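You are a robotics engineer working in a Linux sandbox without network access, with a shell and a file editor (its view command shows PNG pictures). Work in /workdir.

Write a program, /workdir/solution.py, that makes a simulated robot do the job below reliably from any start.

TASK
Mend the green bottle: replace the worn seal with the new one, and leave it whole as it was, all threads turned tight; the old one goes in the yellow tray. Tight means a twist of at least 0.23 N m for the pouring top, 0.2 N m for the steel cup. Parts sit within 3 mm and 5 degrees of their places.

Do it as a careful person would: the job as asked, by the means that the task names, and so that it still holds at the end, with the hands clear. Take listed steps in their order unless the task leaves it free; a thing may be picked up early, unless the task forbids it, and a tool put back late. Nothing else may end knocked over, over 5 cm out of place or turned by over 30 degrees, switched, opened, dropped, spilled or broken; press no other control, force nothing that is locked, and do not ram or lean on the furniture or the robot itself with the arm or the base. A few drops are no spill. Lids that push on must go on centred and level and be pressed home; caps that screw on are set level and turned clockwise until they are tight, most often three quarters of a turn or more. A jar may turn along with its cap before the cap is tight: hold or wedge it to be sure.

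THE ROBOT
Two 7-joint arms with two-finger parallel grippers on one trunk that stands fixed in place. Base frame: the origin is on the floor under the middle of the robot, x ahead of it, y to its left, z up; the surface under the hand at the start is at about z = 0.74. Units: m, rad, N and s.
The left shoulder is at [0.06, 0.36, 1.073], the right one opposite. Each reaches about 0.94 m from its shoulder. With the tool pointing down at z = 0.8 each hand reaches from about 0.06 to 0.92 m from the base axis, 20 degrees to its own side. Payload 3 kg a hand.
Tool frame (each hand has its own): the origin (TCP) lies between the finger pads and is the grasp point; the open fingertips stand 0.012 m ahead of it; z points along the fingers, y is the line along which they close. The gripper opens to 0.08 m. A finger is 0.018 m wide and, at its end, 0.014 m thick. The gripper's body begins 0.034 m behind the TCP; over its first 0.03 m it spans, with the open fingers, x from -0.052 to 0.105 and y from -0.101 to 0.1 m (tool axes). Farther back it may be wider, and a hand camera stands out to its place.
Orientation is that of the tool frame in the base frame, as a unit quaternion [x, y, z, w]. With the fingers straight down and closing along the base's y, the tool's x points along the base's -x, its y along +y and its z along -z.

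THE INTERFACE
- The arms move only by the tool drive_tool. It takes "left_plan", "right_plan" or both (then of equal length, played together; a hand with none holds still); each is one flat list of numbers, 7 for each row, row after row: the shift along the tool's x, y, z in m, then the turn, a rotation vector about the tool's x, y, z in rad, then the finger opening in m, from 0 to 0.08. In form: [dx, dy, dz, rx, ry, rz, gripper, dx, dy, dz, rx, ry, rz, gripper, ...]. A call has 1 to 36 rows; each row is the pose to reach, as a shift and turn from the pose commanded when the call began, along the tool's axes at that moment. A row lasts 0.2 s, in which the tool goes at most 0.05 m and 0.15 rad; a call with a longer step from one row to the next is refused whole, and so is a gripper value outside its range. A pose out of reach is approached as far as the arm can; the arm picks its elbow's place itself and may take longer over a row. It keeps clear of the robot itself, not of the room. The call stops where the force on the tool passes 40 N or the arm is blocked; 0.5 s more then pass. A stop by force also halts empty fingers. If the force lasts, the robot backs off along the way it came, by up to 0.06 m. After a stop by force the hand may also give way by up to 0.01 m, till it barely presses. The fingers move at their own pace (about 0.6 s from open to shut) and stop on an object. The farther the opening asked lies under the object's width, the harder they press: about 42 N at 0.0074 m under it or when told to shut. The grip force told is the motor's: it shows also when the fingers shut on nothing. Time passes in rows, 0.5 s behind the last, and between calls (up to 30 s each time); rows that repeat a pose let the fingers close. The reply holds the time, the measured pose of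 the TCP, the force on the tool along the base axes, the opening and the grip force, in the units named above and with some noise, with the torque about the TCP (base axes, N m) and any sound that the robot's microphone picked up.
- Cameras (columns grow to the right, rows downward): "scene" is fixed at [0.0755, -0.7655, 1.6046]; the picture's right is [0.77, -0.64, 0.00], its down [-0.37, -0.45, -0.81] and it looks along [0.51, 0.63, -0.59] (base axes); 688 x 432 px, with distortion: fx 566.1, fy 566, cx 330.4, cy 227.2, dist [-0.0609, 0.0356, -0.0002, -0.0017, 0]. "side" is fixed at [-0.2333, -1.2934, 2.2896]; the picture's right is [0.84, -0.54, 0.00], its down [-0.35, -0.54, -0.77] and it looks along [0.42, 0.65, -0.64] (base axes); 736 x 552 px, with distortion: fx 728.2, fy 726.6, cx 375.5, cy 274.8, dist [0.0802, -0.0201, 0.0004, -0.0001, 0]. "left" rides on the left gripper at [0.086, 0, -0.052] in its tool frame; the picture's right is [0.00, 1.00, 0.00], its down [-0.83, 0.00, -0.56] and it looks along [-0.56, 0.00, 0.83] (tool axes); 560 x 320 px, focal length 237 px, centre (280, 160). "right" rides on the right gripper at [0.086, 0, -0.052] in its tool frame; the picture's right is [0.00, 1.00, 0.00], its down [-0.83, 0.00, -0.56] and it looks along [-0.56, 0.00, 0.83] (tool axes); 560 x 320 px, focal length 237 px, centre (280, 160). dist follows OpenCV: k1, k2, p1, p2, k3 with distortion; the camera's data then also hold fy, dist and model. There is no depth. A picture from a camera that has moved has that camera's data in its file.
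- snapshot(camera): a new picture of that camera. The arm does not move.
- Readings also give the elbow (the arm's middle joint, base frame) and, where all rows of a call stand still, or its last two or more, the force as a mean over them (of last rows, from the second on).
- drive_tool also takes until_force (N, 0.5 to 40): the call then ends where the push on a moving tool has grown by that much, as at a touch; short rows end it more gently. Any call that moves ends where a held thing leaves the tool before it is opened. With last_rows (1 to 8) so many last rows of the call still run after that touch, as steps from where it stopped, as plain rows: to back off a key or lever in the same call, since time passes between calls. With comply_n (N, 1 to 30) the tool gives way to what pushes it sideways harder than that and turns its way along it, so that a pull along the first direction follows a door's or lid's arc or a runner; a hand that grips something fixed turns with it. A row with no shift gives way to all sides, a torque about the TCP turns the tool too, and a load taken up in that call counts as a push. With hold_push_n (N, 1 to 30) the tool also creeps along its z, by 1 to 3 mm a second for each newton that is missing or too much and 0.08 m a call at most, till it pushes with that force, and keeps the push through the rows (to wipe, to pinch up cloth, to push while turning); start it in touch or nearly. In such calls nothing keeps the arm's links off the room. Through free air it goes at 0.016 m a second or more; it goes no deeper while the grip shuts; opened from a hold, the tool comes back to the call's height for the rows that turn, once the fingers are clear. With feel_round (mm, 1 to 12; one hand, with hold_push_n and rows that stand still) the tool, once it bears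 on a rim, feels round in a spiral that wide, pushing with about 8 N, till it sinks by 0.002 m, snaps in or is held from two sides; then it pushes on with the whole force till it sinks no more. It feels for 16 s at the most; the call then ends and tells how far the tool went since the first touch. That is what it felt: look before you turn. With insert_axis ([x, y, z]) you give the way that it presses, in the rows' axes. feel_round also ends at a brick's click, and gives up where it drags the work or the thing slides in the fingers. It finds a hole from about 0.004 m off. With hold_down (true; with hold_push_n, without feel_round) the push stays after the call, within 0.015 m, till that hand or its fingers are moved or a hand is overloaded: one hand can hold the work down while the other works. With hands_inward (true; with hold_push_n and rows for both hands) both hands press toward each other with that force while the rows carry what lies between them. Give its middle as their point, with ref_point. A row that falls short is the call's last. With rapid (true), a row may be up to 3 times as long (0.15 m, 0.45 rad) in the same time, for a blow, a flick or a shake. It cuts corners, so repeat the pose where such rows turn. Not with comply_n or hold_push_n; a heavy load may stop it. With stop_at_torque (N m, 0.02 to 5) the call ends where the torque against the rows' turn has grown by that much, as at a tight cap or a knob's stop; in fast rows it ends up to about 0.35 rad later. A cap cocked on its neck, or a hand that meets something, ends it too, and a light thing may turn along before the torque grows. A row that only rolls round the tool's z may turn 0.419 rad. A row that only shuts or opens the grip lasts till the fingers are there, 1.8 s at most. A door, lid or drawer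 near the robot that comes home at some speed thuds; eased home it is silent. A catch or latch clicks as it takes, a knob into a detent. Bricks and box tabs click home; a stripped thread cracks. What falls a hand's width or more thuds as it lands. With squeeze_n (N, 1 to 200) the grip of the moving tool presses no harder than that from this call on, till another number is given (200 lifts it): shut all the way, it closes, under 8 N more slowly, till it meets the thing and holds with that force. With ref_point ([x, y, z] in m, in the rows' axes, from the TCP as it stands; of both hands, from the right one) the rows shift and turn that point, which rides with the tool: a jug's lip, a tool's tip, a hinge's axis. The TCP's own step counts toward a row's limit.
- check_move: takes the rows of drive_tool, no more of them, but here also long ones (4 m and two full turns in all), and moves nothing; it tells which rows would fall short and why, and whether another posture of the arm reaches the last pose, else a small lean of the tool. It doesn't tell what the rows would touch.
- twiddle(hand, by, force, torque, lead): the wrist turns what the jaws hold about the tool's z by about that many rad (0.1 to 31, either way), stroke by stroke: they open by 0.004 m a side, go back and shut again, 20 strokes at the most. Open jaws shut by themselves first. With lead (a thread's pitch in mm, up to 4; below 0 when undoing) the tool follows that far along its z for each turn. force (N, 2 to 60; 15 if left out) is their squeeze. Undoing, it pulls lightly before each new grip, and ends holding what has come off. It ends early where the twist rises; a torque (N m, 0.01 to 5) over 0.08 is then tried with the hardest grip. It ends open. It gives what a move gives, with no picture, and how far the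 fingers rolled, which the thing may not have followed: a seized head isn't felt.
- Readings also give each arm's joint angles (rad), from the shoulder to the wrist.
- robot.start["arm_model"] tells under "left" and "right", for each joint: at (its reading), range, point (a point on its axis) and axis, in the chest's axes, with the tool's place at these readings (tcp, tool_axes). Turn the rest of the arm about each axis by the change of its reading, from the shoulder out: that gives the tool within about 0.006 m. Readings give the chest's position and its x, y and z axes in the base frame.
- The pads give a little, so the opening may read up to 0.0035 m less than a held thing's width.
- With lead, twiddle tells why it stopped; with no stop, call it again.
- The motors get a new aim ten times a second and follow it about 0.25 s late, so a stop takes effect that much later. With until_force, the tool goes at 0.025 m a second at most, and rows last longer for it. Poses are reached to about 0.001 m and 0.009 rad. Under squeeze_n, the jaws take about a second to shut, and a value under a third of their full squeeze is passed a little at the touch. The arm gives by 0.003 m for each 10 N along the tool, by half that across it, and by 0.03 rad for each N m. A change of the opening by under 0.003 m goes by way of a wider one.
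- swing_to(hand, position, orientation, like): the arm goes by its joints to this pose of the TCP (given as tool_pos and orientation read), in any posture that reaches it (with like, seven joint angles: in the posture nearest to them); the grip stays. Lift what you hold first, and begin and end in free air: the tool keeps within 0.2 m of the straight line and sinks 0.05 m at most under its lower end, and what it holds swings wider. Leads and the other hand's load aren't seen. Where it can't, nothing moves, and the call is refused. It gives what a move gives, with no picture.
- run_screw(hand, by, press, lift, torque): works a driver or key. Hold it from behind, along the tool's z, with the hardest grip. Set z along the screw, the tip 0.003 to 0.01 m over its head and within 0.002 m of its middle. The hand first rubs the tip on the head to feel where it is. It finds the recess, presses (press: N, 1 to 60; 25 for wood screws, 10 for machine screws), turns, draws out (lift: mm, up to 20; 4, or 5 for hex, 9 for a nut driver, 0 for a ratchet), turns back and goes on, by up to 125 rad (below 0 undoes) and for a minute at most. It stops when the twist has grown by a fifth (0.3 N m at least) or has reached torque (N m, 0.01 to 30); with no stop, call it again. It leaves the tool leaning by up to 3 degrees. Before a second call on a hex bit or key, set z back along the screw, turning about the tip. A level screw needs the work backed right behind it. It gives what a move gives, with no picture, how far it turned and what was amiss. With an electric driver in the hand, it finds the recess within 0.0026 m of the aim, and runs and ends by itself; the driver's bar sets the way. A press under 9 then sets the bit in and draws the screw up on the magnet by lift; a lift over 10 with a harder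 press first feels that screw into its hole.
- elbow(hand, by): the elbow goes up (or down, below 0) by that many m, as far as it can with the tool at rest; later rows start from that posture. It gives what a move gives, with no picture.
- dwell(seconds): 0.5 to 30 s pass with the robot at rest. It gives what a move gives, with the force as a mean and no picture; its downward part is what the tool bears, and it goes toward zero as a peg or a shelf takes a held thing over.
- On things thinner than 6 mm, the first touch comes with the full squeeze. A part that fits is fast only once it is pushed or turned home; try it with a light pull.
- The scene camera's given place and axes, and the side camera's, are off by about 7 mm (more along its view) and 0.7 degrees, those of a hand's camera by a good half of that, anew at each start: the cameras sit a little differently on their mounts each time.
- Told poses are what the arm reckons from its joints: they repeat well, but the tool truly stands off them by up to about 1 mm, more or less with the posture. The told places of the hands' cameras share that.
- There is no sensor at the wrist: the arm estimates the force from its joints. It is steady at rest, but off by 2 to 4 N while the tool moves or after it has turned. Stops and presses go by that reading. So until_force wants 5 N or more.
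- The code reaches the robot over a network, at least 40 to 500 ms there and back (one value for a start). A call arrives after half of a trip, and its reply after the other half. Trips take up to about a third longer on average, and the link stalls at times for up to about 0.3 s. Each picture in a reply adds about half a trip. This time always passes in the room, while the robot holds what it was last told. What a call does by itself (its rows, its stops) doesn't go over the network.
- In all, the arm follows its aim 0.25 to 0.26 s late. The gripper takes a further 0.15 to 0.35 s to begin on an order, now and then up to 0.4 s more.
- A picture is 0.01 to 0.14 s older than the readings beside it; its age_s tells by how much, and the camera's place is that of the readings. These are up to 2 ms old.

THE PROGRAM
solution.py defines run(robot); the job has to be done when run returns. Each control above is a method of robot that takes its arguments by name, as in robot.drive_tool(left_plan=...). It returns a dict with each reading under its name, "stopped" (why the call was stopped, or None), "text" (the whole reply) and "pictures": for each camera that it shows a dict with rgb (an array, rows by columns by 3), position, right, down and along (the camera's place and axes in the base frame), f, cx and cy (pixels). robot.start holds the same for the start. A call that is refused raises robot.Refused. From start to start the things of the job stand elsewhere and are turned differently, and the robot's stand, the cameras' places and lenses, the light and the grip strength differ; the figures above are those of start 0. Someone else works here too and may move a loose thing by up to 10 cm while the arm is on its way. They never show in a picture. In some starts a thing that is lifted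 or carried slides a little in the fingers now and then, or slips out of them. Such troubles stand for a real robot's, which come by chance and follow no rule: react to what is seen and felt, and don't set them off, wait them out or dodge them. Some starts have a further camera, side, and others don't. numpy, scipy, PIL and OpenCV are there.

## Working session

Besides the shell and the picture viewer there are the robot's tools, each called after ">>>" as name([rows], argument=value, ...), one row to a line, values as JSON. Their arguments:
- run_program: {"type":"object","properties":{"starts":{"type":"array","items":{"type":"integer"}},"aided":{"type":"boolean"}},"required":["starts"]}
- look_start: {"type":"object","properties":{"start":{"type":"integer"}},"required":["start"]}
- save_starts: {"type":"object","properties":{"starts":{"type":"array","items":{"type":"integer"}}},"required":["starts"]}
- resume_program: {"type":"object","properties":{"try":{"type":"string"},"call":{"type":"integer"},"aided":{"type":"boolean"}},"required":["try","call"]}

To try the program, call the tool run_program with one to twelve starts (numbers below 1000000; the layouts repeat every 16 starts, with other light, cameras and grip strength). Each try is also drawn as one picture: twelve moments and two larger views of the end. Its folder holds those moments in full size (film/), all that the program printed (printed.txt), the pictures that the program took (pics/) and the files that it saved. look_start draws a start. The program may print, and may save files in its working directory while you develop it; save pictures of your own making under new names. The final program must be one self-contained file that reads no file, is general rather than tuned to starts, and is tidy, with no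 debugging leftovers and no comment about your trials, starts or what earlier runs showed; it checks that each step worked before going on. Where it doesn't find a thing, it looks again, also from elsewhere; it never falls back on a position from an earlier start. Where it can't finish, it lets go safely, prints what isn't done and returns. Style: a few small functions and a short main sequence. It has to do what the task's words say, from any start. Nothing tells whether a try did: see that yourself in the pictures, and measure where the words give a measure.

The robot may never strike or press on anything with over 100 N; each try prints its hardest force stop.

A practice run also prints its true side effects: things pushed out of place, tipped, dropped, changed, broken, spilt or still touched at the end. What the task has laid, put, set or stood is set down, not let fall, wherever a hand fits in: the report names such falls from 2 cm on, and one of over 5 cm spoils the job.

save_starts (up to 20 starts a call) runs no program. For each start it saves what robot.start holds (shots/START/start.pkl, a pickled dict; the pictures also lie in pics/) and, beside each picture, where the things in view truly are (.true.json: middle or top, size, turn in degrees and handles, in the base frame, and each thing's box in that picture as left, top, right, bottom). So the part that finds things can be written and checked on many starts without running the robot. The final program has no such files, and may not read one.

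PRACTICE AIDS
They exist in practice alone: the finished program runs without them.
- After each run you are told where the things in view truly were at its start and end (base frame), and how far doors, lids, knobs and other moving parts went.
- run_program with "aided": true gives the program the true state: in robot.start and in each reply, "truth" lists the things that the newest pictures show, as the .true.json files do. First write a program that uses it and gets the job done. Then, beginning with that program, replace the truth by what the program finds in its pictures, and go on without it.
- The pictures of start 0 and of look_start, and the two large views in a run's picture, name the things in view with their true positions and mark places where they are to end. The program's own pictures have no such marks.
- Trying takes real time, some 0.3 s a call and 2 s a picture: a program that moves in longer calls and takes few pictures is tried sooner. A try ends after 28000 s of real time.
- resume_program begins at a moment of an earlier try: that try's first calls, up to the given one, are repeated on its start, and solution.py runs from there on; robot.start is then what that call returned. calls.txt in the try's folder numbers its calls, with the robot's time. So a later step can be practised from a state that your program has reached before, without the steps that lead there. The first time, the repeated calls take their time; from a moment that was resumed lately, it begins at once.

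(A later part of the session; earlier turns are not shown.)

View /tmp/z.png

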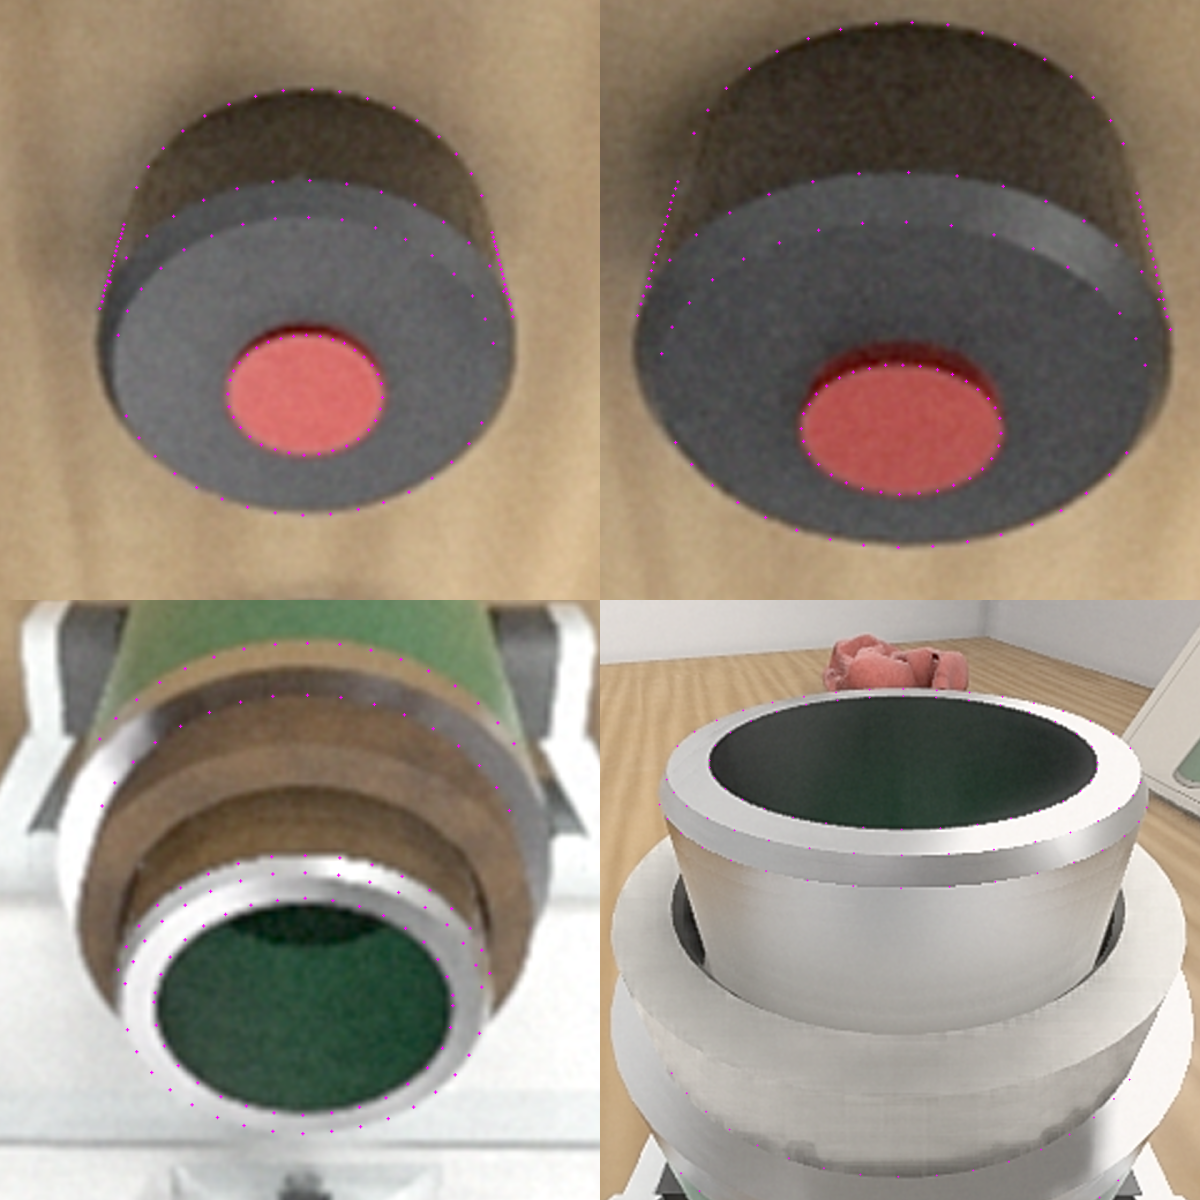

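```bash
cd /workdir && ls -la . dev src runs && cat src/a_sight.py
```

```text
.:
total 44
drwxr-xr-x  8 agent agent  4096 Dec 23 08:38 .
drwxr-xr-x 22 root  root   4096 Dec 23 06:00 ..
drwxr-xr-x  2 agent agent  4096 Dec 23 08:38 dev
drwxr-xr-x  2 agent agent  4096 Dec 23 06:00 pics
drwxr-xr-x 31 agent agent  4096 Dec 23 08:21 runs
drwxr-xr-x 18 agent agent  4096 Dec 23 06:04 shots
-rw-r--r--  1 agent agent 10318 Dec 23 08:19 solution.py
drwxr-xr-x  2 agent agent  4096 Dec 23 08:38 src
drwxr-xr-x  3 agent agent  4096 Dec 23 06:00 start0

dev:
total 148
drwxr-xr-x 2 agent agent  4096 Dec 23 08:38 .
drwxr-xr-x 8 agent agent  4096 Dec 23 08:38 ..
-rw-r--r-- 1 agent agent  4226 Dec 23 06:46 aid.py
-rw-r--r-- 1 agent agent  3014 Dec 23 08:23 ba.py
-rw-r--r-- 1 agent agent  3109 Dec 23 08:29 ba_cup.pkl
-rw-r--r-- 1 agent agent  1116 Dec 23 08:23 ba_cup.py
-rw-r--r-- 1 agent agent  2468 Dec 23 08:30 ba_geo.py
-rw-r--r-- 1 agent agent  1947 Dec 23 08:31 ba_geo2.py
-rw-r--r-- 1 agent agent   857 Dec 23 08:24 ba_pad.py
-rw-r--r-- 1 agent agent   998 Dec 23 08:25 ba_pad2.py
-rw-r--r-- 1 agent agent 10318 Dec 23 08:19 cal.py
-rw-r--r-- 1 agent agent  1412 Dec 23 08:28 data.py
-rw-r--r-- 1 agent agent   692 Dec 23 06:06 e1.py
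-rw-r--r-- 1 agent agent  2154 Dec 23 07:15 e10.py
-rw-r--r-- 1 agent agent  1194 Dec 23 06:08 e2.py
-rw-r--r-- 1 agent agent  1379 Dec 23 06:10 e3.py
-rw-r--r-- 1 agent agent   749 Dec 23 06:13 e4.py
-rw-r--r-- 1 agent agent  1334 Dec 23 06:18 e5.py
-rw-r--r-- 1 agent agent  1193 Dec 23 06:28 e6.py
-rw-r--r-- 1 agent agent  1239 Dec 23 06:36 e7.py
-rw-r--r-- 1 agent agent   874 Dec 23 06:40 e8.py
-rw-r--r-- 1 agent agent   844 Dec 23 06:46 e9.py
-rw-r--r-- 1 agent agent  1180 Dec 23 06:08 kin.py
-rw-r--r-- 1 agent agent  3047 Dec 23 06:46 lib0.py
-rw-r--r-- 1 agent agent   540 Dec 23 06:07 mont.py
-rw-r--r-- 1 agent agent  2601 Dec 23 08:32 mount.pkl
-rw-r--r-- 1 agent agent   997 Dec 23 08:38 off.py
-rw-r--r-- 1 agent agent   915 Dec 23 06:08 t1.py
-rw-r--r-- 1 agent agent   946 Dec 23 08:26 t_pad.py
-rw-r--r-- 1 agent agent  1001 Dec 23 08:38 t_survey.py
-rw-r--r-- 1 agent agent 11906 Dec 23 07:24 v1.py
-rw-r--r-- 1 agent agent  3793 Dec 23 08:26 vis.py

runs:
total 124
drwxr-xr-x 31 agent agent 4096 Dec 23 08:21 .
drwxr-xr-x  8 agent agent 4096 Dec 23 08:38 ..
drwxr-xr-x  4 agent agent 4096 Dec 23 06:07 002_start0
drwxr-xr-x  4 agent agent 4096 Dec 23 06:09 003_start6
drwxr-xr-x  4 agent agent 4096 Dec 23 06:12 004_start0
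drwxr-xr-x  4 agent agent 4096 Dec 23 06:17 005_start0
drwxr-xr-x  4 agent agent 4096 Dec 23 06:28 006_start0
drwxr-xr-x  4 agent agent 4096 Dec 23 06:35 007_start0
drwxr-xr-x  4 agent agent 4096 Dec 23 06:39 008_start0
drwxr-xr-x  4 agent agent 4096 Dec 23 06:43 009_start0
drwxr-xr-x  4 agent agent 4096 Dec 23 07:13 010_start5
drwxr-xr-x  4 agent agent 4096 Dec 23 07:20 011_start1
drwxr-xr-x  4 agent agent 4096 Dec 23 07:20 011_start4
drwxr-xr-x  4 agent agent 4096 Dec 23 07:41 012_start0
drwxr-xr-x  4 agent agent 4096 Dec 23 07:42 012_start14
drwxr-xr-x  4 agent agent 4096 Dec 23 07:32 012_start15
drwxr-xr-x  4 agent agent 4096 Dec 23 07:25 012_start2
drwxr-xr-x  4 agent agent 4096 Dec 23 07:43 012_start6
drwxr-xr-x  4 agent agent 4096 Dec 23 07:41 012_start9
drwxr-xr-x  4 agent agent 4096 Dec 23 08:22 013_start16
drwxr-xr-x  4 agent agent 4096 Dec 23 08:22 013_start17
drwxr-xr-x  4 agent agent 4096 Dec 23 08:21 013_start18
drwxr-xr-x  4 agent agent 4096 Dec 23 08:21 013_start19
drwxr-xr-x  4 agent agent 4096 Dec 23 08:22 013_start20
drwxr-xr-x  4 agent agent 4096 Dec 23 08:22 013_start21
drwxr-xr-x  4 agent agent 4096 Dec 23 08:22 013_start23
drwxr-xr-x  4 agent agent 4096 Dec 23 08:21 013_start24
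drwxr-xr-x  4 agent agent 4096 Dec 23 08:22 013_start26
drwxr-xr-x  4 agent agent 4096 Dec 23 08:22 013_start27
drwxr-xr-x  4 agent agent 4096 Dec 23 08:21 013_start28
drwxr-xr-x  4 agent agent 4096 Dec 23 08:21 013_start29

src:
total 20
drwxr-xr-x 2 agent agent  4096 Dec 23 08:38 .
drwxr-xr-x 8 agent agent  4096 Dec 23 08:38 ..
-rw-r--r-- 1 agent agent 10842 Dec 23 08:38 a_sight.py
"""Replace the worn seal of the green vacuum bottle.

The right hand holds the bottle from the side while the left one works on it from above. Things are
found with the hand cameras, by laying the edges of their known shapes over the pictures.
A pose is (x, y, z, slope x, slope y): the middle of a thing's underside and the lean of its axis.
"""
import math
from collections import namedtuple

import cv2
import numpy as np
from scipy.spatial.transform import Rotation

UP = np.array([0.0, 0.0, 1.0])
TABLE = 0.74
RANDOM = np.random.default_rng(0)

# ---------------------------------------------------------------- the things

# A tint weighs the step in log red, green and blue across an edge, from its right side to its left.
PLAIN, PALE, DARK = (0, 0, 0), (-2.5, 0, 2.5), (-0.7, -0.7, -0.7)
GREEN, RED = (-2, 2, 0), (1.5, -1.5, 0)

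# grip: TCP over the underside; seat: underside over the table when in place; tight: twist, N m.
# An edge is (radius, from height, to height, from, to, tint). It runs round the axis in quarter
# turns: 0 faces the camera, 1 and -1 lie on the outline, 2 is the far side.
Shape = namedtuple("Shape", "name radius height grip seat tight edges")


def ring_edges(tint):
    return ((0.0262, 0.01, 0.01, 1, 3, tint), (0.0262, 0, 0, -0.9, 0.9, tint),
            (0.021, 0.01, 0.01, 0.9, -0.9, tint), (0.021, 0, 0, 2.6, 1.4, tint),
            (0.0262, 0.01, 0.01, -1, 1, PLAIN), (0.021, 0.01, 0.01, 1, 3, PLAIN))


NEW_SEAL = Shape("new seal", 0.026, 0.01, 0.014, 0.115, 0, ring_edges(PALE))
WORN_SEAL = Shape("worn seal", 0.026, 0.01, 0.014, 0.115, 0, ring_edges(DARK))
TOP = Shape("pouring top", 0.026, 0.03, 0.019, 0.125, 0.23, (
    (0.023, 0.027, 0.027, 1.3, 2.7, DARK), (0.026, 0, 0, -0.9, 0.9, DARK),
    (0.026, 0.002, 0.022, 1, 1, DARK), (0.026, 0.022, 0.002, -1, -1, DARK),
    (0.0092, 0.03, 0.03, -1, 1, RED), (0.0092, 0.03, 0.03, 1, 3, RED),
    (0.026, 0.024, 0.024, -1, 1, PLAIN)))
CUP = Shape("steel cup", 0.03, 0.051, 0.034, 0.115, 0.2, (
    (0.0271, 0.051, 0.051, 1.2, 2.8, PALE), (0.03, 0.0477, 0.0477, -1, 1, PALE),
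    (0.0271, 0.051, 0.051, -1, 1, PLAIN), (0.03, 0, 0, -0.9, 0.9, PLAIN),
    (0.03, 0.004, 0.044, 1, 1, PLAIN), (0.03, 0.044, 0.004, -1, -1, PLAIN)))
NECK = Shape("neck", 0.02, 0.022, 0, 0.115, 0, (
    (0.0158, 0.022, 0.022, -1, 1, DARK), (0.0158, 0.022, 0.022, 1, 3, DARK),
    (0.02, 0.0205, 0.0205, -1, 1, PLAIN)))
BOTTLE = Shape("bottle", 0.03, 0.166, 0.06, 0, 0, (
    (0.03, 0.008, 0.105, 1, 1, GREEN), (0.03, 0.105, 0.008, -1, -1, GREEN),
    (0.03, 0.108, 0.108, 0.9, -0.9, GREEN), (0.03, 0.005, 0.005, -0.9, 0.9, GREEN)))
TRAY_SIZE, TRAY_RIM, TRAY_FLOOR = (0.1, 0.12), 0.022, 0.004

# The ends of a finger pad's edges, from the middle of its face; the first four have it on their left.
PAD_EDGES = np.array([
    [(9, 8.5, 9.6), (9, 0, 9.6)], [(9, 9.4, -4), (9, 9.4, 8.5)], [(-9, 0.33, 0), (-9, 0.33, -5)],
    [(-7, 8.65, -5.3), (7, 8.65, -5.3)], [(9, 1, -5.3), (9, 8, -5.3)], [(9, 14.5, -4), (9, 14.5, 8)],
    [(-9, 1, -5.3), (-9, 8, -5.3)]]) / 1000


def at(point, z):
    return np.array([point[0], point[1], z], float)


def upright(point, z):
    return np.array([point[0], point[1], z, 0, 0], float)


def apart(a, b):
    return math.hypot(a[0] - b[0], a[1] - b[1])


def tilt(pose):
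    return math.degrees(math.atan(math.hypot(*pose[3:])))


def heading(angle):
    return np.array([math.cos(angle), math.sin(angle), 0.0])


def unit(vectors):
    return vectors / (np.linalg.norm(vectors, axis=-1, keepdims=True) + 1e-9)


def grid(*ticks):
    return np.stack(np.meshgrid(*ticks, indexing="ij"), axis=-1)


# ---------------------------------------------------------------- seeing

class View:
    """A picture with the place and axes (right, down, along) of its camera."""

    def __init__(self, picture, eye, axes):
        self.eye, self.axes, self.focal = eye, axes, picture["f"]
        self.centre = np.float32([picture["cx"], picture["cy"]]) - 0.5
        rgb = cv2.GaussianBlur(picture["rgb"].astype(np.float32), (0, 0), 0.8) + 6
        self.logs = np.log(rgb)
        self.shade = rgb / cv2.GaussianBlur(rgb.mean(axis=2), (0, 0), 15)[..., None]

    def project(self, points):
        local = ((points - self.eye) @ self.axes.T).astype(np.float32)
        scale = self.focal / np.maximum(local[..., 2:], 0.005)
        return local[..., :2] * scale + self.centre, scale

    def sample(self, image, pixels):
        rows = pixels.reshape(len(pixels), -1, 2)
        values = cv2.remap(image, rows, None, cv2.INTER_LINEAR, borderValue=(math.nan,) * 3)
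        return values.reshape(pixels.shape[:-1] + image.shape[2:])

    def hues(self, points):
        """Log red over green and green over blue at these points, less those of the table's wood."""
        hues = self.logs[..., :2] - self.logs[..., 1:]
        woody = np.all((hues > (0.08, 0.2)) & (hues < (0.7, 1.0)), axis=2)
        wood = np.median(hues[woody], axis=0) if woody.any() else np.float32(math.nan)
        return self.sample(hues - wood, self.project(points)[0])

    def _steps(self, image, curves, reach):
        pixels, scale = self.project(curves)
        along = np.gradient(pixels, axis=-2)
        across = unit(along)[..., ::-1] * np.float32([1, -1]) * np.maximum(reach * scale, 1)
        steps = self.sample(image, pixels + across) - self.sample(image, pixels - across)
        length = np.linalg.norm(along, axis=-1)
        return np.nan_to_num(steps), length / (length.sum(axis=(1, 2), keepdims=True) + 1e-9)

    def likeness(self, curves, tints, reach):
        """For each set of curves: how well the colours on their two sides fit the tints, up to 1."""
        tinted = tints.any(axis=1)
        steps, share = self._steps(self.logs, curves[:, tinted], reach)
        match = np.einsum("ncpk,ck->ncp", steps, tints[tinted].astype(np.float32))
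        return (np.clip(match, -1, 1) * share).sum(axis=(1, 2))

    def sharpness(self, curves, reach=0):
        """For each set of curves: how much of them lies on edges of the picture, up to 1."""
        steps, share = self._steps(self.shade, curves, reach)
        return (np.tanh(np.linalg.norm(steps, axis=-1) / 0.6) * share).sum(axis=(1, 2))

    def fit(self, draw, tints, guess, spread):
        """Cross-entropy search, coarse to fine, for the numbers that draw() turns into the best curves."""
        cover = spread.T @ spread
        for count, reach in [(5000, 0.002), (1500, 0.0015), (800, 0.001), (500, 0.0007)] + [(300, 0)] * 8:
            trials = RANDOM.multivariate_normal(guess, cover, count)
            curves = draw(trials)
            score = self.sharpness(curves, reach) + (self.likeness(curves, tints, reach) if reach else 0)
            best = trials[np.argsort(score)[-30:]]
            guess, cover = best.mean(axis=0), 1.2 * np.cov(best.T) + 0.2 * cover
        return guess


def draw_shape(shape, poses, eye, count=15):
    """The shape's edges at each pose, as seen from the eye: points by pose, edge and place along it."""
    radius, low, high, first, last = np.array([edge[:5] for edge in shape.edges]).T
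    axis = unit(np.column_stack([poses[:, 3:], np.ones(len(poses))]))
    sideways = np.cross(axis, eye - poses[:, :3])
    frames = np.stack([np.cross(unit(sideways), axis), unit(sideways), axis], axis=1)
    beyond = np.arcsin(np.minimum(radius / (np.linalg.norm(sideways, axis=1)[:, None] + 1e-9), 1))
    angle = np.linspace(first, last, count, axis=1) * math.pi / 2
    angle = (angle - beyond[..., None] * np.sin(angle)).astype(np.float32)
    local = np.stack([radius[:, None] * np.cos(angle), radius[:, None] * np.sin(angle),
                      np.broadcast_to(np.linspace(low, high, count, axis=1), angle.shape)], axis=-1)
    return local @ frames[:, None] + poses[:, None, None, :3]


def tints_of(shape):
    return np.array([edge[5] for edge in shape.edges])


def spot(shape, views, xs, ys, z):
    """The upright pose on this grid that looks most like the shape in the better half of the views."""
    poses = grid(xs, ys, [z], [0], [0]).reshape(len(xs), len(ys), 5)
    maps = []
    for view in views:
        scores = [view.likeness(draw_shape(shape, row, view.eye, 7), tints_of(shape), 0.0025) for row in poses]
        maps.append(cv2.dilate(np.array(scores), np.ones((3, 3))) if len(views) > 1 else scores)
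    scores = np.sort(maps, axis=0)[len(views) // 2:].mean(axis=0)
    return poses.reshape(-1, 5)[scores.argmax()], scores.max()


def measure(shape, view, guess, spread):
    """The pose near the guess that fits the view best, and how like the shape it looks there."""
    pose = view.fit(lambda poses: draw_shape(shape, poses, view.eye), tints_of(shape), guess, spread)
    return pose, view.likeness(draw_shape(shape, pose[None], view.eye), tints_of(shape), 0.0015)[0]


def calibrate(picture, eye, axes, opening):
    """A hand camera's true place and axes in its tool frame, from where it sees the finger pads."""
    pad = np.linspace(PAD_EDGES[:, 0], PAD_EDGES[:, 1], 9, axis=1) + (0, opening / 2, 0)
    pads = np.concatenate([pad, pad[:, ::-1] * (1, -1, 1)])

    def draw(errors):
        rolls = Rotation.from_rotvec(errors[:, 3:] * axes[2]).as_matrix()
        return (pads - eye - errors[:, None, None, :3]) @ rolls[:, None] + eye

    tints = np.array(([DARK] * 4 + [PLAIN] * 3) * 2)
    error = View(picture, eye, axes).fit(draw, tints, np.zeros(4), np.diag([0.005, 0.004, 0.005, 0.005]))
    return eye + error[:3], Rotation.from_rotvec(error[3] * axes[2]).apply(axes)


def find_tray(views):
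    """The corners of the tray's rim: the yellow patch that is most nearly an oblong of its size."""
    cells = grid(np.arange(0.3, 1.0, 0.002), np.arange(-0.7, 0.7, 0.002), [TABLE + TRAY_RIM])[:, :, 0]
    best, corners = 0.3, None
    for view in views:
        hues = view.hues(cells)
        yellow = (hues[..., 1] - hues[..., 0] > 0.3) & (hues[..., 0] > -0.4) & (hues[..., 1] > 0.1)
        yellow = cv2.morphologyEx(yellow.astype(np.uint8), cv2.MORPH_OPEN, np.ones((3, 3)))
        for patch in cv2.findContours(yellow, cv2.RETR_EXTERNAL, cv2.CHAIN_APPROX_SIMPLE)[0]:
            box = cv2.minAreaRect(patch)
            misfit = np.abs(np.sort(box[1]) * 0.002 / TRAY_SIZE - 1).sum()
            misfit += 2 * (1 - cv2.contourArea(patch) / max(np.prod(box[1]), 1))
            if misfit < best:
                best, corners = misfit, cells[0, 0] + np.pad(cv2.boxPoints(box)[:, ::-1] * 0.002, ((0, 0), (0, 1)))
    return corners


def find_clutter(views):
    """Points that may be solid: what stands on places where fewer than two views show bare wood."""
    cells = grid(np.arange(0.2, 1.05, 0.01), np.arange(-0.7, 0.7, 0.01), TABLE + np.arange(0.005, 0.25, 0.015))
    bare = sum(np.linalg.norm(view.hues(cells), axis=-1) < 0.2 for view in views)
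    return cells[np.logical_and.accumulate(bare < 2, axis=2)]
```

```bash
cd /workdir && cat dev/off.py dev/data.py dev/t_survey.py && cat dev/v1.py
```

```text
import sys,os,time,pickle; sys.path[:0]=['dev','src']
from data import *
from ba import draw
import a_sight as S
k=np.radians(34.2); AX=np.array([[0,1,0],[-np.cos(k),0,-np.sin(k)],[-np.sin(k),0,np.cos(k)]]); EYE=np.array([0.0863,0,-0.0522])
_M={}
def mount(run,hand):
    if (run,hand) not in _M: _M[run,hand]=S.calibrate(load(run,['survey'],hand)[0]['pic'],EYE,AX,0.08)
    return _M[run,hand]
def view(run,a):
    e,A=mount(run,a['hand']); v=S.View(a['pic'],a['p']+a['R'].apply(e),a['R'].apply(A)); v.rgb=a['pic']['rgb']; return v
def truth(run,name,a=None):
    t=(a or load(run,['survey'])[-1])['truth'].get(name); return None if t is None or t['centre'] is None else np.array(t['centre'])
def over(v,shape,pose,half=70,size=260):
    px=v.project(S.draw_shape(shape,pose[None],v.eye))[0]; m=np.clip(px.reshape(-1,2).mean(0).astype(int),[half,half],[560-half,320-half])
    return cv2.resize(draw(v.rgb,px,2,(m[0]-half,m[1]-half,m[0]+half,m[1]+half)),(size,size),interpolation=cv2.INTER_AREA)
import json,os,glob,cv2,numpy as np
from scipy.spatial.transform import Rotation as Rot
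np.set_printoptions(precision=4,suppress=True,linewidth=170)
def pic(path):
    d=json.load(open(path[:-4]+'.json')); d['rgb']=cv2.imread(path)[...,::-1].copy(); d['path']=path; return d
def load(run,tags=None,hand=None):
    m=json.load(open(run+'/meta.json')); fs=sorted(f for f in glob.glob(run+'/pics/*.png') if not os.path.basename(f).startswith('000'))
    assert len(m)==len(fs),(run,len(m),len(fs))
    out=[]
    for a,f in zip(m,fs):
        if (tags is None or any(a['tag'].startswith(t) for t in tags)) and hand in(None,a['hand']):
            a['pic']=pic(f); a['p']=np.array(a['p']); a['R']=Rot.from_quat(a['q']); out.append(a)
            if not os.environ.get('TOLD'):
                k=np.radians(34.2); A=np.array([[0,1,0],[-np.cos(k),0,-np.sin(k)],[-np.sin(k),0,np.cos(k)]])@a['R'].as_matrix().T
                a['pic'].update(position=a['p']+a['R'].apply([0.0863,0,-0.0522]),right=A[0],down=A[1],along=A[2])
    return out
def start_pic(run,hand): return pic(run+'/pics/000_%s.png'%hand)
def tile(ims,cols,path,scale=1):
    ims=[cv2.resize(i,None,fx=scale,fy=scale,interpolation=cv2.INTER_AREA if scale<1 else cv2.INTER_CUBIC) for i in ims]
    while len(ims)%cols: ims.append(np.zeros_like(ims[0]))
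    cv2.imwrite(path,np.vstack([np.hstack(ims[i:i+cols]) for i in range(0,len(ims),cols)])[...,::-1])
from off import *
ims=[]
for run in sorted(glob.glob('runs/013_*')):
    d=load(run,['survey']); V=[view(run,a) for a in d]; t=time.time(); xs,ys=np.arange(0.3,1.0,0.005),np.arange(-0.65,0.65,0.005)
    b,sb=S.spot(S.BOTTLE,V,xs,ys,0.74); t1=time.time()-t; n,sn=S.spot(S.NEW_SEAL,V,xs,ys,0.74); t=time.time(); tr=S.find_tray(V); C=S.find_clutter(V); t2=time.time()-t
    tt=truth(run,'yellow tray')
    print(run[-7:],'bottle',((b[:2]-truth(run,'vacuum bottle')[:2])*1e3).round(0),'%.2f'%sb,'seal',((n[:2]-truth(run,'new seal')[:2])*1e3).round(0),'%.2f'%sn,'tray',None if tr is None else ((tr.mean(0)-tt)[:2]*1e3).round(0),len(C),'%.1f %.1f'%(t1,t2),flush=True)
    H=np.zeros((85,140)); ij=np.round((C[:,:2]-(0.2,-0.7))/0.01).astype(int); np.maximum.at(H,(ij[:,0],ij[:,1]),C[:,2]-0.73)
    im=cv2.applyColorMap((H/0.26*255).astype('uint8'),cv2.COLORMAP_TURBO)[...,::-1].copy(); im[H==0]=0; ims.append(cv2.resize(im[::-1,::-1],None,fx=3,fy=3,interpolation=cv2.INTER_NEAREST))
tile(ims,3,'/tmp/z.png')
import math, json
import numpy as np
from scipy.spatial.transform import Rotation as Rot
np.set_printoptions(precision=4, suppress=True, linewidth=160)
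UP=np.array([0,0,1.]); TABLE=0.74; rad=math.radians
SHOULDER={'left':np.array([0.06,0.36,1.073]),'right':np.array([0.06,-0.36,1.073])}
def at(p,z): return np.array([p[0],p[1],z],float)
def heading(a): return np.array([math.cos(a),math.sin(a),0.])
def down(a,lean=0.): return Rot.from_euler('z',a)*Rot.from_euler('y',-lean)*Rot.from_quat([0,1,0,0])
def level(a): return down(a+math.pi,-rad(85))
class Stuck(Exception): pass
TR={}; META=[]; WATCH={}; LAST={}
def T(n): return np.array(TR[n]['centre'])
def note(rep,hand=None):
    for th in rep.get('truth') or []:
        n=th['name']; p=th.get('centre')
        if n in TR and p and n not in WATCH.values() and np.linalg.norm(np.array(p)-TR[n]['centre'])>0.004:
            print('   ** moved',n,TR[n]['centre'],'->',p,'tilt',th.get('tilt'),'t',rep.get('time_s'),'hands',rep.get('left_tool_pos'),rep.get('right_tool_pos'))
        TR[n]=th
    if 'left_tool_pos' in rep: LAST.update(rep)
    return rep
def tr(*ns):
    for n in ns:
        t=TR.get(n)
        if t: print('      ',n,t['centre'],t['yaw'],t['tilt'])
class Hand:
    def __init__(s,robot,name):
        s.robot=robot; s.name=name; s.opening=0.08; s.sync(); s.rel=None
    def read(s,k): return np.array(LAST[s.name+'_'+k])
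    def sync(s): s.p=s.read('tool_pos'); s.R=Rot.from_quat(s.read('orientation'))
    def show(s,tag=''):
        print(tag,s.name,'t',LAST['time_s'],'p',s.read('tool_pos'),'F',s.read('ft_force'),'T',s.read('wrist_torque'),'w',s.read('grip_width'),s.read('grip_force'))
    def play(s,poses,**kw):
        for i in range(0,len(poses),36):
            part=poses[i:i+36]; inv=s.R.inv()
            plan=[float(v) for p,R,g in part for v in (*inv.apply(p-s.p),*(inv*R).as_rotvec(),g)]
            rep=note(s.robot.drive_tool(**{s.name+'_plan':plan},**kw))
            s.p,s.R,s.opening=part[-1]
            extra=[l[:100] for l in rep['text'].split('\n') if not l.startswith(('time_s','left','right','chest'))]
            if extra: print('   >>',rep['time_s'],extra)
            n=WATCH.get(s.name)
            if n:
                rel=Rot.from_quat(s.read('orientation')).inv().apply(T(n)-s.read('tool_pos'))
                if s.rel is None or np.linalg.norm(rel-s.rel[0])>0.0016 or abs(TR[n]['tilt']-s.rel[1])>1:
                    print('   ++ in hand',n,rel,'tilt',TR[n]['tilt'],'t',rep['time_s'],'z',s.read('tool_pos')[2],'w',s.read('grip_width')); s.rel=(rel,TR[n]['tilt'])
            if rep['stopped'] or 'hold_push_n' in kw: s.sync()
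            if rep['stopped']: return rep['stopped']
    def line(s,start,p,R,g,step,turn):
        p0,R0=start[:2]; rv=(R0.inv()*R).as_rotvec()
        n=max(1,math.ceil(np.linalg.norm(p-p0)/step),math.ceil(np.linalg.norm(rv)/turn))
        return [(p0+(p-p0)*k/n,R0*Rot.from_rotvec(rv*k/n),g) for k in range(1,n+1)]
    def go(s,*points,R=None,g=None,step=0.045,turn=0.14,rest=0,**kw):
        poses=[(s.p,s.R,0)]; R=s.R if R is None else R; g=s.opening if g is None else g
        for i,p in enumerate(points):
            Ri=s.R if (i==0 and len(points)>2) else R
            poses+=s.line(poses[-1],np.array(p,float),Ri,g,step,turn)
        return s.play(poses[1:]+poses[-1:]*rest,**kw)
    def grip(s,g,**kw):
        s.play([(s.p,s.R,g)],**kw); return float(s.read('grip_width'))
    def look(s,tag):
        rep=s.robot.snapshot(camera=s.name); note(rep)
        META.append(dict(tag=tag,hand=s.name,t=LAST['time_s'],p=list(s.read('tool_pos')),q=list(s.read('orientation')),w=float(s.read('grip_width')),truth={k:{a:v.get(a) for a in('centre','yaw','tilt')} for k,v in TR.items()}))
        json.dump(META,open('meta.json','w'))
    def watch(s,n): WATCH[s.name]=n; s.rel=None
    def torque(s):
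        return note(s.robot.dwell(seconds=0.5))[s.name+'_wrist_torque'][2]
def lean_for(h,p):
    for lean in np.radians(np.arange(0,45,3)):
        d=p-SHOULDER[h.name]
        out=np.hypot(*d[:2])-0.088*math.cos(lean)-0.207*math.sin(lean); up=d[2]+0.207*math.cos(lean)-0.088*math.sin(lean)
        if math.hypot(out,up)<0.706: break
    return lean, math.atan2(d[1],d[0])
PART={'new seal':(0.009,0.052),'worn seal':(0.009,0.052),'pouring top':(0.004,0.052),'steel cup':(0.008,0.06)}
def pick(h,name,yaw,safe,squeeze=200):
    up,w=PART[name]
    for attempt in range(3):
        p=T(name)+up*UP; lean,b=lean_for(h,p); R=down(b,lean) if lean else down(yaw); back=-R.apply([0,0,1])
        h.go(at(h.p,max(h.p[2],safe)),at(p+0.07*back,max(safe,p[2]+0.07)),p+0.07*back,R=R,g=0.08); h.look('hover '+name)
        if np.linalg.norm(T(name)+up*UP-p)>0.01: continue
        p=T(name)+up*UP
        h.go(p+0.025*back,g=w+0.02); h.look('near '+name)
        if np.linalg.norm(T(name)+up*UP-p)>0.005: continue
        if TR[name]['tilt']>60: raise Stuck('tipped '+name)
        h.go(p,step=0.006,until_force=8)
        h.grip(0,squeeze_n=squeeze); h.show('pick '+name); h.watch(name); h.look('gripped '+name)
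        if not h.go(p+0.03*UP,step=0.015): return
        h.watch(None); tr(name)
    raise Stuck('pick '+name)
def put(h,name,xy,R,safe,floor=TABLE,g=0.08):
    z=floor+{'steel cup':0.0255,'pouring top':0.015}.get(name,0.005)+(h.read('tool_pos')[2]-T(name)[2])
    if h.go(at(h.p,max(safe,h.p[2])),at(xy,max(safe,h.p[2])),at(xy,z+0.012),R=R): print('LOST'); h.look('lost'); tr(name); h.watch(None); h.grip(0.08); return False
    h.look('low '+name)
    st=h.go(at(xy,z-0.006),step=0.004,until_force=6); h.show('touch'); tr(name)
    h.watch(None); h.grip(g); h.go(h.p+0.06*UP); h.look('put '+name); tr(name)
    return True
def hold(R_,L_):
    h=R_; robot=h.robot
    note(robot.swing_to(hand='right',position=[0.48,-0.25,0.97],orientation=list(level(rad(65)).as_quat()),like=[-0.25,0.15,0.1,2.6,1.8,1.35,0.38])); h.sync()
    for attempt in range(3):
        c=at(T('vacuum bottle'),0.80); d=c-SHOULDER['right']; az=math.atan2(d[1],d[0])+rad(38); u=heading(az)
        h.go(at(c-0.11*u,0.88),c-0.11*u,R=level(az)); h.look('side far')
        if np.linalg.norm(at(T('vacuum bottle'),0.8)-c)>0.01: h.go(h.p+0.1*UP); continue
        h.go(c-0.06*u); h.look('side near')
        if np.linalg.norm(at(T('vacuum bottle'),0.8)-c)>0.005: h.go(c-0.15*u); continue
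        break
    h.go(c-0.002*u,step=0.012); h.grip(0,squeeze_n=200); h.show('hold'); print(LAST['right_joint angles'],math.degrees(az))
    home=h.p.copy(); d=at(c-SHOULDER['left'],0); far=np.linalg.norm(d)-0.76
    if far>0:
        h.watch('vacuum bottle'); q=home-d/np.linalg.norm(d)*far
        h.go(home+0.002*UP,q+0.002*UP,q,step=0.008); h.show('shifted'); tr('vacuum bottle'); h.watch(None)
    return az,home
SW=rad(55)
def stroke(h,c,z,mid,sense,w,turn=0.39):
    R0,R1=down(mid-sense*SW),down(mid+sense*SW); p0=at(c,z); p1=at(c,z+sense*0.003*SW/math.pi)
    P=[(h.p,h.R,w+0.009)]; P+=h.line(P[-1],p0,R0,w+0.009,0.04,0.39); P+=[(p0,R0,0)]
    return P,h.line((p0,R0),p1,R1,0,0.04,turn),p1[2]
def unscrew(h,name,mid):
    up,w=PART[name]; c=T('vacuum bottle')
    h.go(at(h.p,max(h.p[2],0.95)),at(h.p,0.95),at(c,0.95),R=down(mid),g=0.08); h.look('above '+name); c=T('vacuum bottle'); z=T(name)[2]+up
    h.go(at(c,z+0.03),R=down(mid-SW),turn=0.14); h.go(at(c,z),g=w+0.016,step=0.015); h.look('round '+name)
    for i in range(11):
        a,b,z=stroke(h,c,z,mid,1,w)
        if h.play(a+b+b[-1:],squeeze_n=200): h.show('STROKE STOP')
        tr(name)
        if i>=5:
            f=h.read('ft_force')[2]; h.go(at(c,z+0.006),rest=2); h.show('pull')
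            if h.read('tool_pos')[2]-z>0.004: break
            h.go(at(c,z))
    h.watch(name); h.go(at(c,z+0.012),step=0.006); h.look('free '+name); h.go(at(c,z+0.05),step=0.012); h.look('off '+name); tr('vacuum bottle')
def carry_to_neck(h,name,R,z):
    c=T('vacuum bottle')
    if h.go(at(h.p,z+0.03),at(c,z+0.03),at(c,z),R=R): print('LOST'); h.look('lost'); tr(name); h.watch(None); h.grip(0.08); return None
    h.look('over '+name); c=T('vacuum bottle')
    q=h.p+at(c-T(name),0); h.go(q); tr(name,'vacuum bottle'); return q
def tighten(h,R_,name,mid,q,limit):
    up,w=PART[name]; c=T('vacuum bottle')
    seat=q[2]-(T(name)[2]-(c[2]-0.8085)-{'steel cup':0.887,'pouring top':0.886}[name])
    h.go(at(q,seat-0.004),step=0.004,until_force=6); h.show('seat %.4f'%seat); tr(name); h.watch(None)
    z=seat-0.001; total=0
    for i in range(10):
        a,b,z=stroke(h,q if i==0 else c,z,mid,-1,w,0.39 if 0<i<5 else 0.12)
        if i: h.play(a)
        else: h.go(b[0][0])
        st=h.play(b,stop_at_torque=0.45); yaw=(h.R*down(mid+SW).inv()).as_rotvec()[2]; total-=yaw
        h.show('turned %.0f'%math.degrees(total)); tr(name,'vacuum bottle')
        if st: break
    h.grip(w+0.009); h.go(h.p,R=down(mid+0.6),turn=0.39); h.go(h.p,R=down(mid+0.5)); z0=h.torque(); h.grip(0,squeeze_n=limit); print('zero',z0,h.torque(),LAST['right_wrist_torque'][2],h.read('grip_force'))
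    for i in range(8):
        h.play([(h.p,h.R*Rot.from_rotvec([0,0,0.07]),0)]); a=h.read('wrist_torque')[2]; t=h.torque()
        print('  step',i,a,t,LAST['right_wrist_torque'][2],'err',(Rot.from_quat(h.read('orientation')).inv()*h.R).as_rotvec()[2].round(3),TR[name]['yaw'],TR['vacuum bottle']['yaw'],T(name)[2],T('vacuum bottle')[2])
    h.grip(w+0.016,squeeze_n=200); print('open',h.torque(),LAST['right_wrist_torque'][2]); h.go(at(c,0.95),R=down(mid)); h.look('done '+name); R_.look('done '+name)
def run(robot):
    note(robot.start); L=Hand(robot,'left'); R=Hand(robot,'right')
    try:
        for h,y in((L,0.2),(R,-0.2)):
            h.go([0.50,y,1.08],R=down(0)); h.look('survey')
            h.go([0.48,y,1.08],R=down(0,-0.4)); h.look('survey')
        L.go([0.42,0.4,1.08],R=down(0))
        stage=np.array([0.42,max(0.12,T('vacuum bottle')[1]+0.15)]); spots={'new seal':stage,'pouring top':stage+[0,0.1],'steel cup':stage+[0,0.2]}
        L.go([0.42,0.5,1.08],R=down(0))
        for k in range(3):
            pick(R,'new seal',0,0.95,15); Rr=R.R; d=at(stage,0)-SHOULDER['right']; Rr=Rot.from_euler('z',math.atan2(d[1],d[0])*0)*Rr
            if put(R,'new seal',stage,Rr,0.95): break
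        R.go(at(R.p,0.97),[0.48,-0.25,1.0],R=down(0))
        az,home=hold(R,L); mid=az-math.pi; park=rad(-90)
        for name in('steel cup','pouring top'):
            unscrew(L,name,mid); put(L,name,spots[name],down(park),0.93)
        for k in range(3):
            c=T('vacuum bottle')
            L.go(at(L.p,0.93),at(c,0.93),at(c,0.91),R=down(mid),g=0.066); L.look('above worn'); R.look('above worn'); c=T('worn seal')
            L.go(c+0.009*UP,step=0.012); L.show('at worn'); L.grip(0,squeeze_n=(15,200)[k>0]); L.show('grip worn'); L.watch('worn seal'); R.look('grip worn')
            st=L.go(at(c,0.905),step=0.005,until_force=15); L.show('lift worn'); L.look('lift worn'); R.look('lift worn')
            if not st: break
            L.watch(None); L.grip(0.066); tr('worn seal')
        t=np.array(TR['scrap tray']['top'])
        if not put(L,'worn seal',t,down(park),0.93,floor=0.744,g=0.062): raise Stuck('worn')
        for k in range(3):
            pick(L,'new seal',park,0.94,15); q=carry_to_neck(L,'new seal',down(mid),0.90)
            if q is not None: break
        L.go(at(q,0.867),step=0.004,until_force=6); L.show('seal on'); tr('new seal'); L.watch(None); L.grip(0.064); L.go(at(q,0.92)); L.look('seal on'); R.look('seal on'); tr('new seal')
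        for name,z in(('pouring top',0.905),('steel cup',0.937)):
            for k in range(3):
                pick(L,name,park,0.96); q=carry_to_neck(L,name,down(mid+SW),z)
                if q is not None: break
            tighten(L,R,name,mid,q,200 if name=='steel cup' else 18)
        L.go(at(L.p,1.0),[0.5,0.3,1.05]); R.go(R.p+0.002*UP,home+0.002*UP,home,step=0.008); R.grip(0.08); R.go(home-0.08*heading(az),home-0.08*heading(az)+0.1*UP)
    except Stuck as e:
        print('STUCK',e)
```

```bash
cd /workdir && nproc && sed -i 's/np.zeros((85,140))/np.zeros((87,142))/' dev/t_survey.py && OMP_NUM_THREADS=1 python dev/t_survey.py
```

```text
2
start16 bottle [-4. -4.] 0.39 seal [ 5. -4.] 0.64 tray [-0. -2.] 71960 1.8 0.3
start17 bottle [-3. -4.] 0.41 seal [ 0. -3.] 0.63 tray [-2. -2.] 73374 1.4 0.3
start18 bottle [-2.  0.] 0.37 seal [-1.  0.] 0.54 tray [-2. -1.] 67346 1.9 0.4
start19 bottle [-2. -9.] 0.40 seal [-5. -4.] 0.61 tray [-0.  2.] 76696 2.0 0.4
start20 bottle [ 0. -6.] 0.33 seal [ 1. -6.] 0.67 tray [-3. -3.] 72577 1.9 0.4
start21 bottle [-3. -2.] 0.37 seal [-5. -4.] 0.75 tray [-0.  2.] 73422 2.0 0.3
start23 bottle [ 4. -3.] 0.38 seal [ 2. -5.] 0.83 tray [2. 1.] 74556 1.9 0.3
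start24 bottle [0. 0.] 0.34 seal [ 2. -2.] 0.62 tray [-4. -1.] 75675 1.9 0.3
start26 bottle [-1. -2.] 0.35 seal [-1. -2.] 0.69 tray [-0.  2.] 74110 1.9 0.2
start27 bottle [ 1. -4.] 0.36 seal [ 0. -3.] 0.74 tray [-0.  3.] 71628 1.5 0.3
start28 bottle [ 0. -2.] 0.37 seal [-2. -6.] 0.66 tray [-2.  1.] 72545 1.7 0.3
start29 bottle [-6. -1.] 0.32 seal [-4. -3.] 0.61 tray [-2.  3.] 77092 1.7 0.3
```

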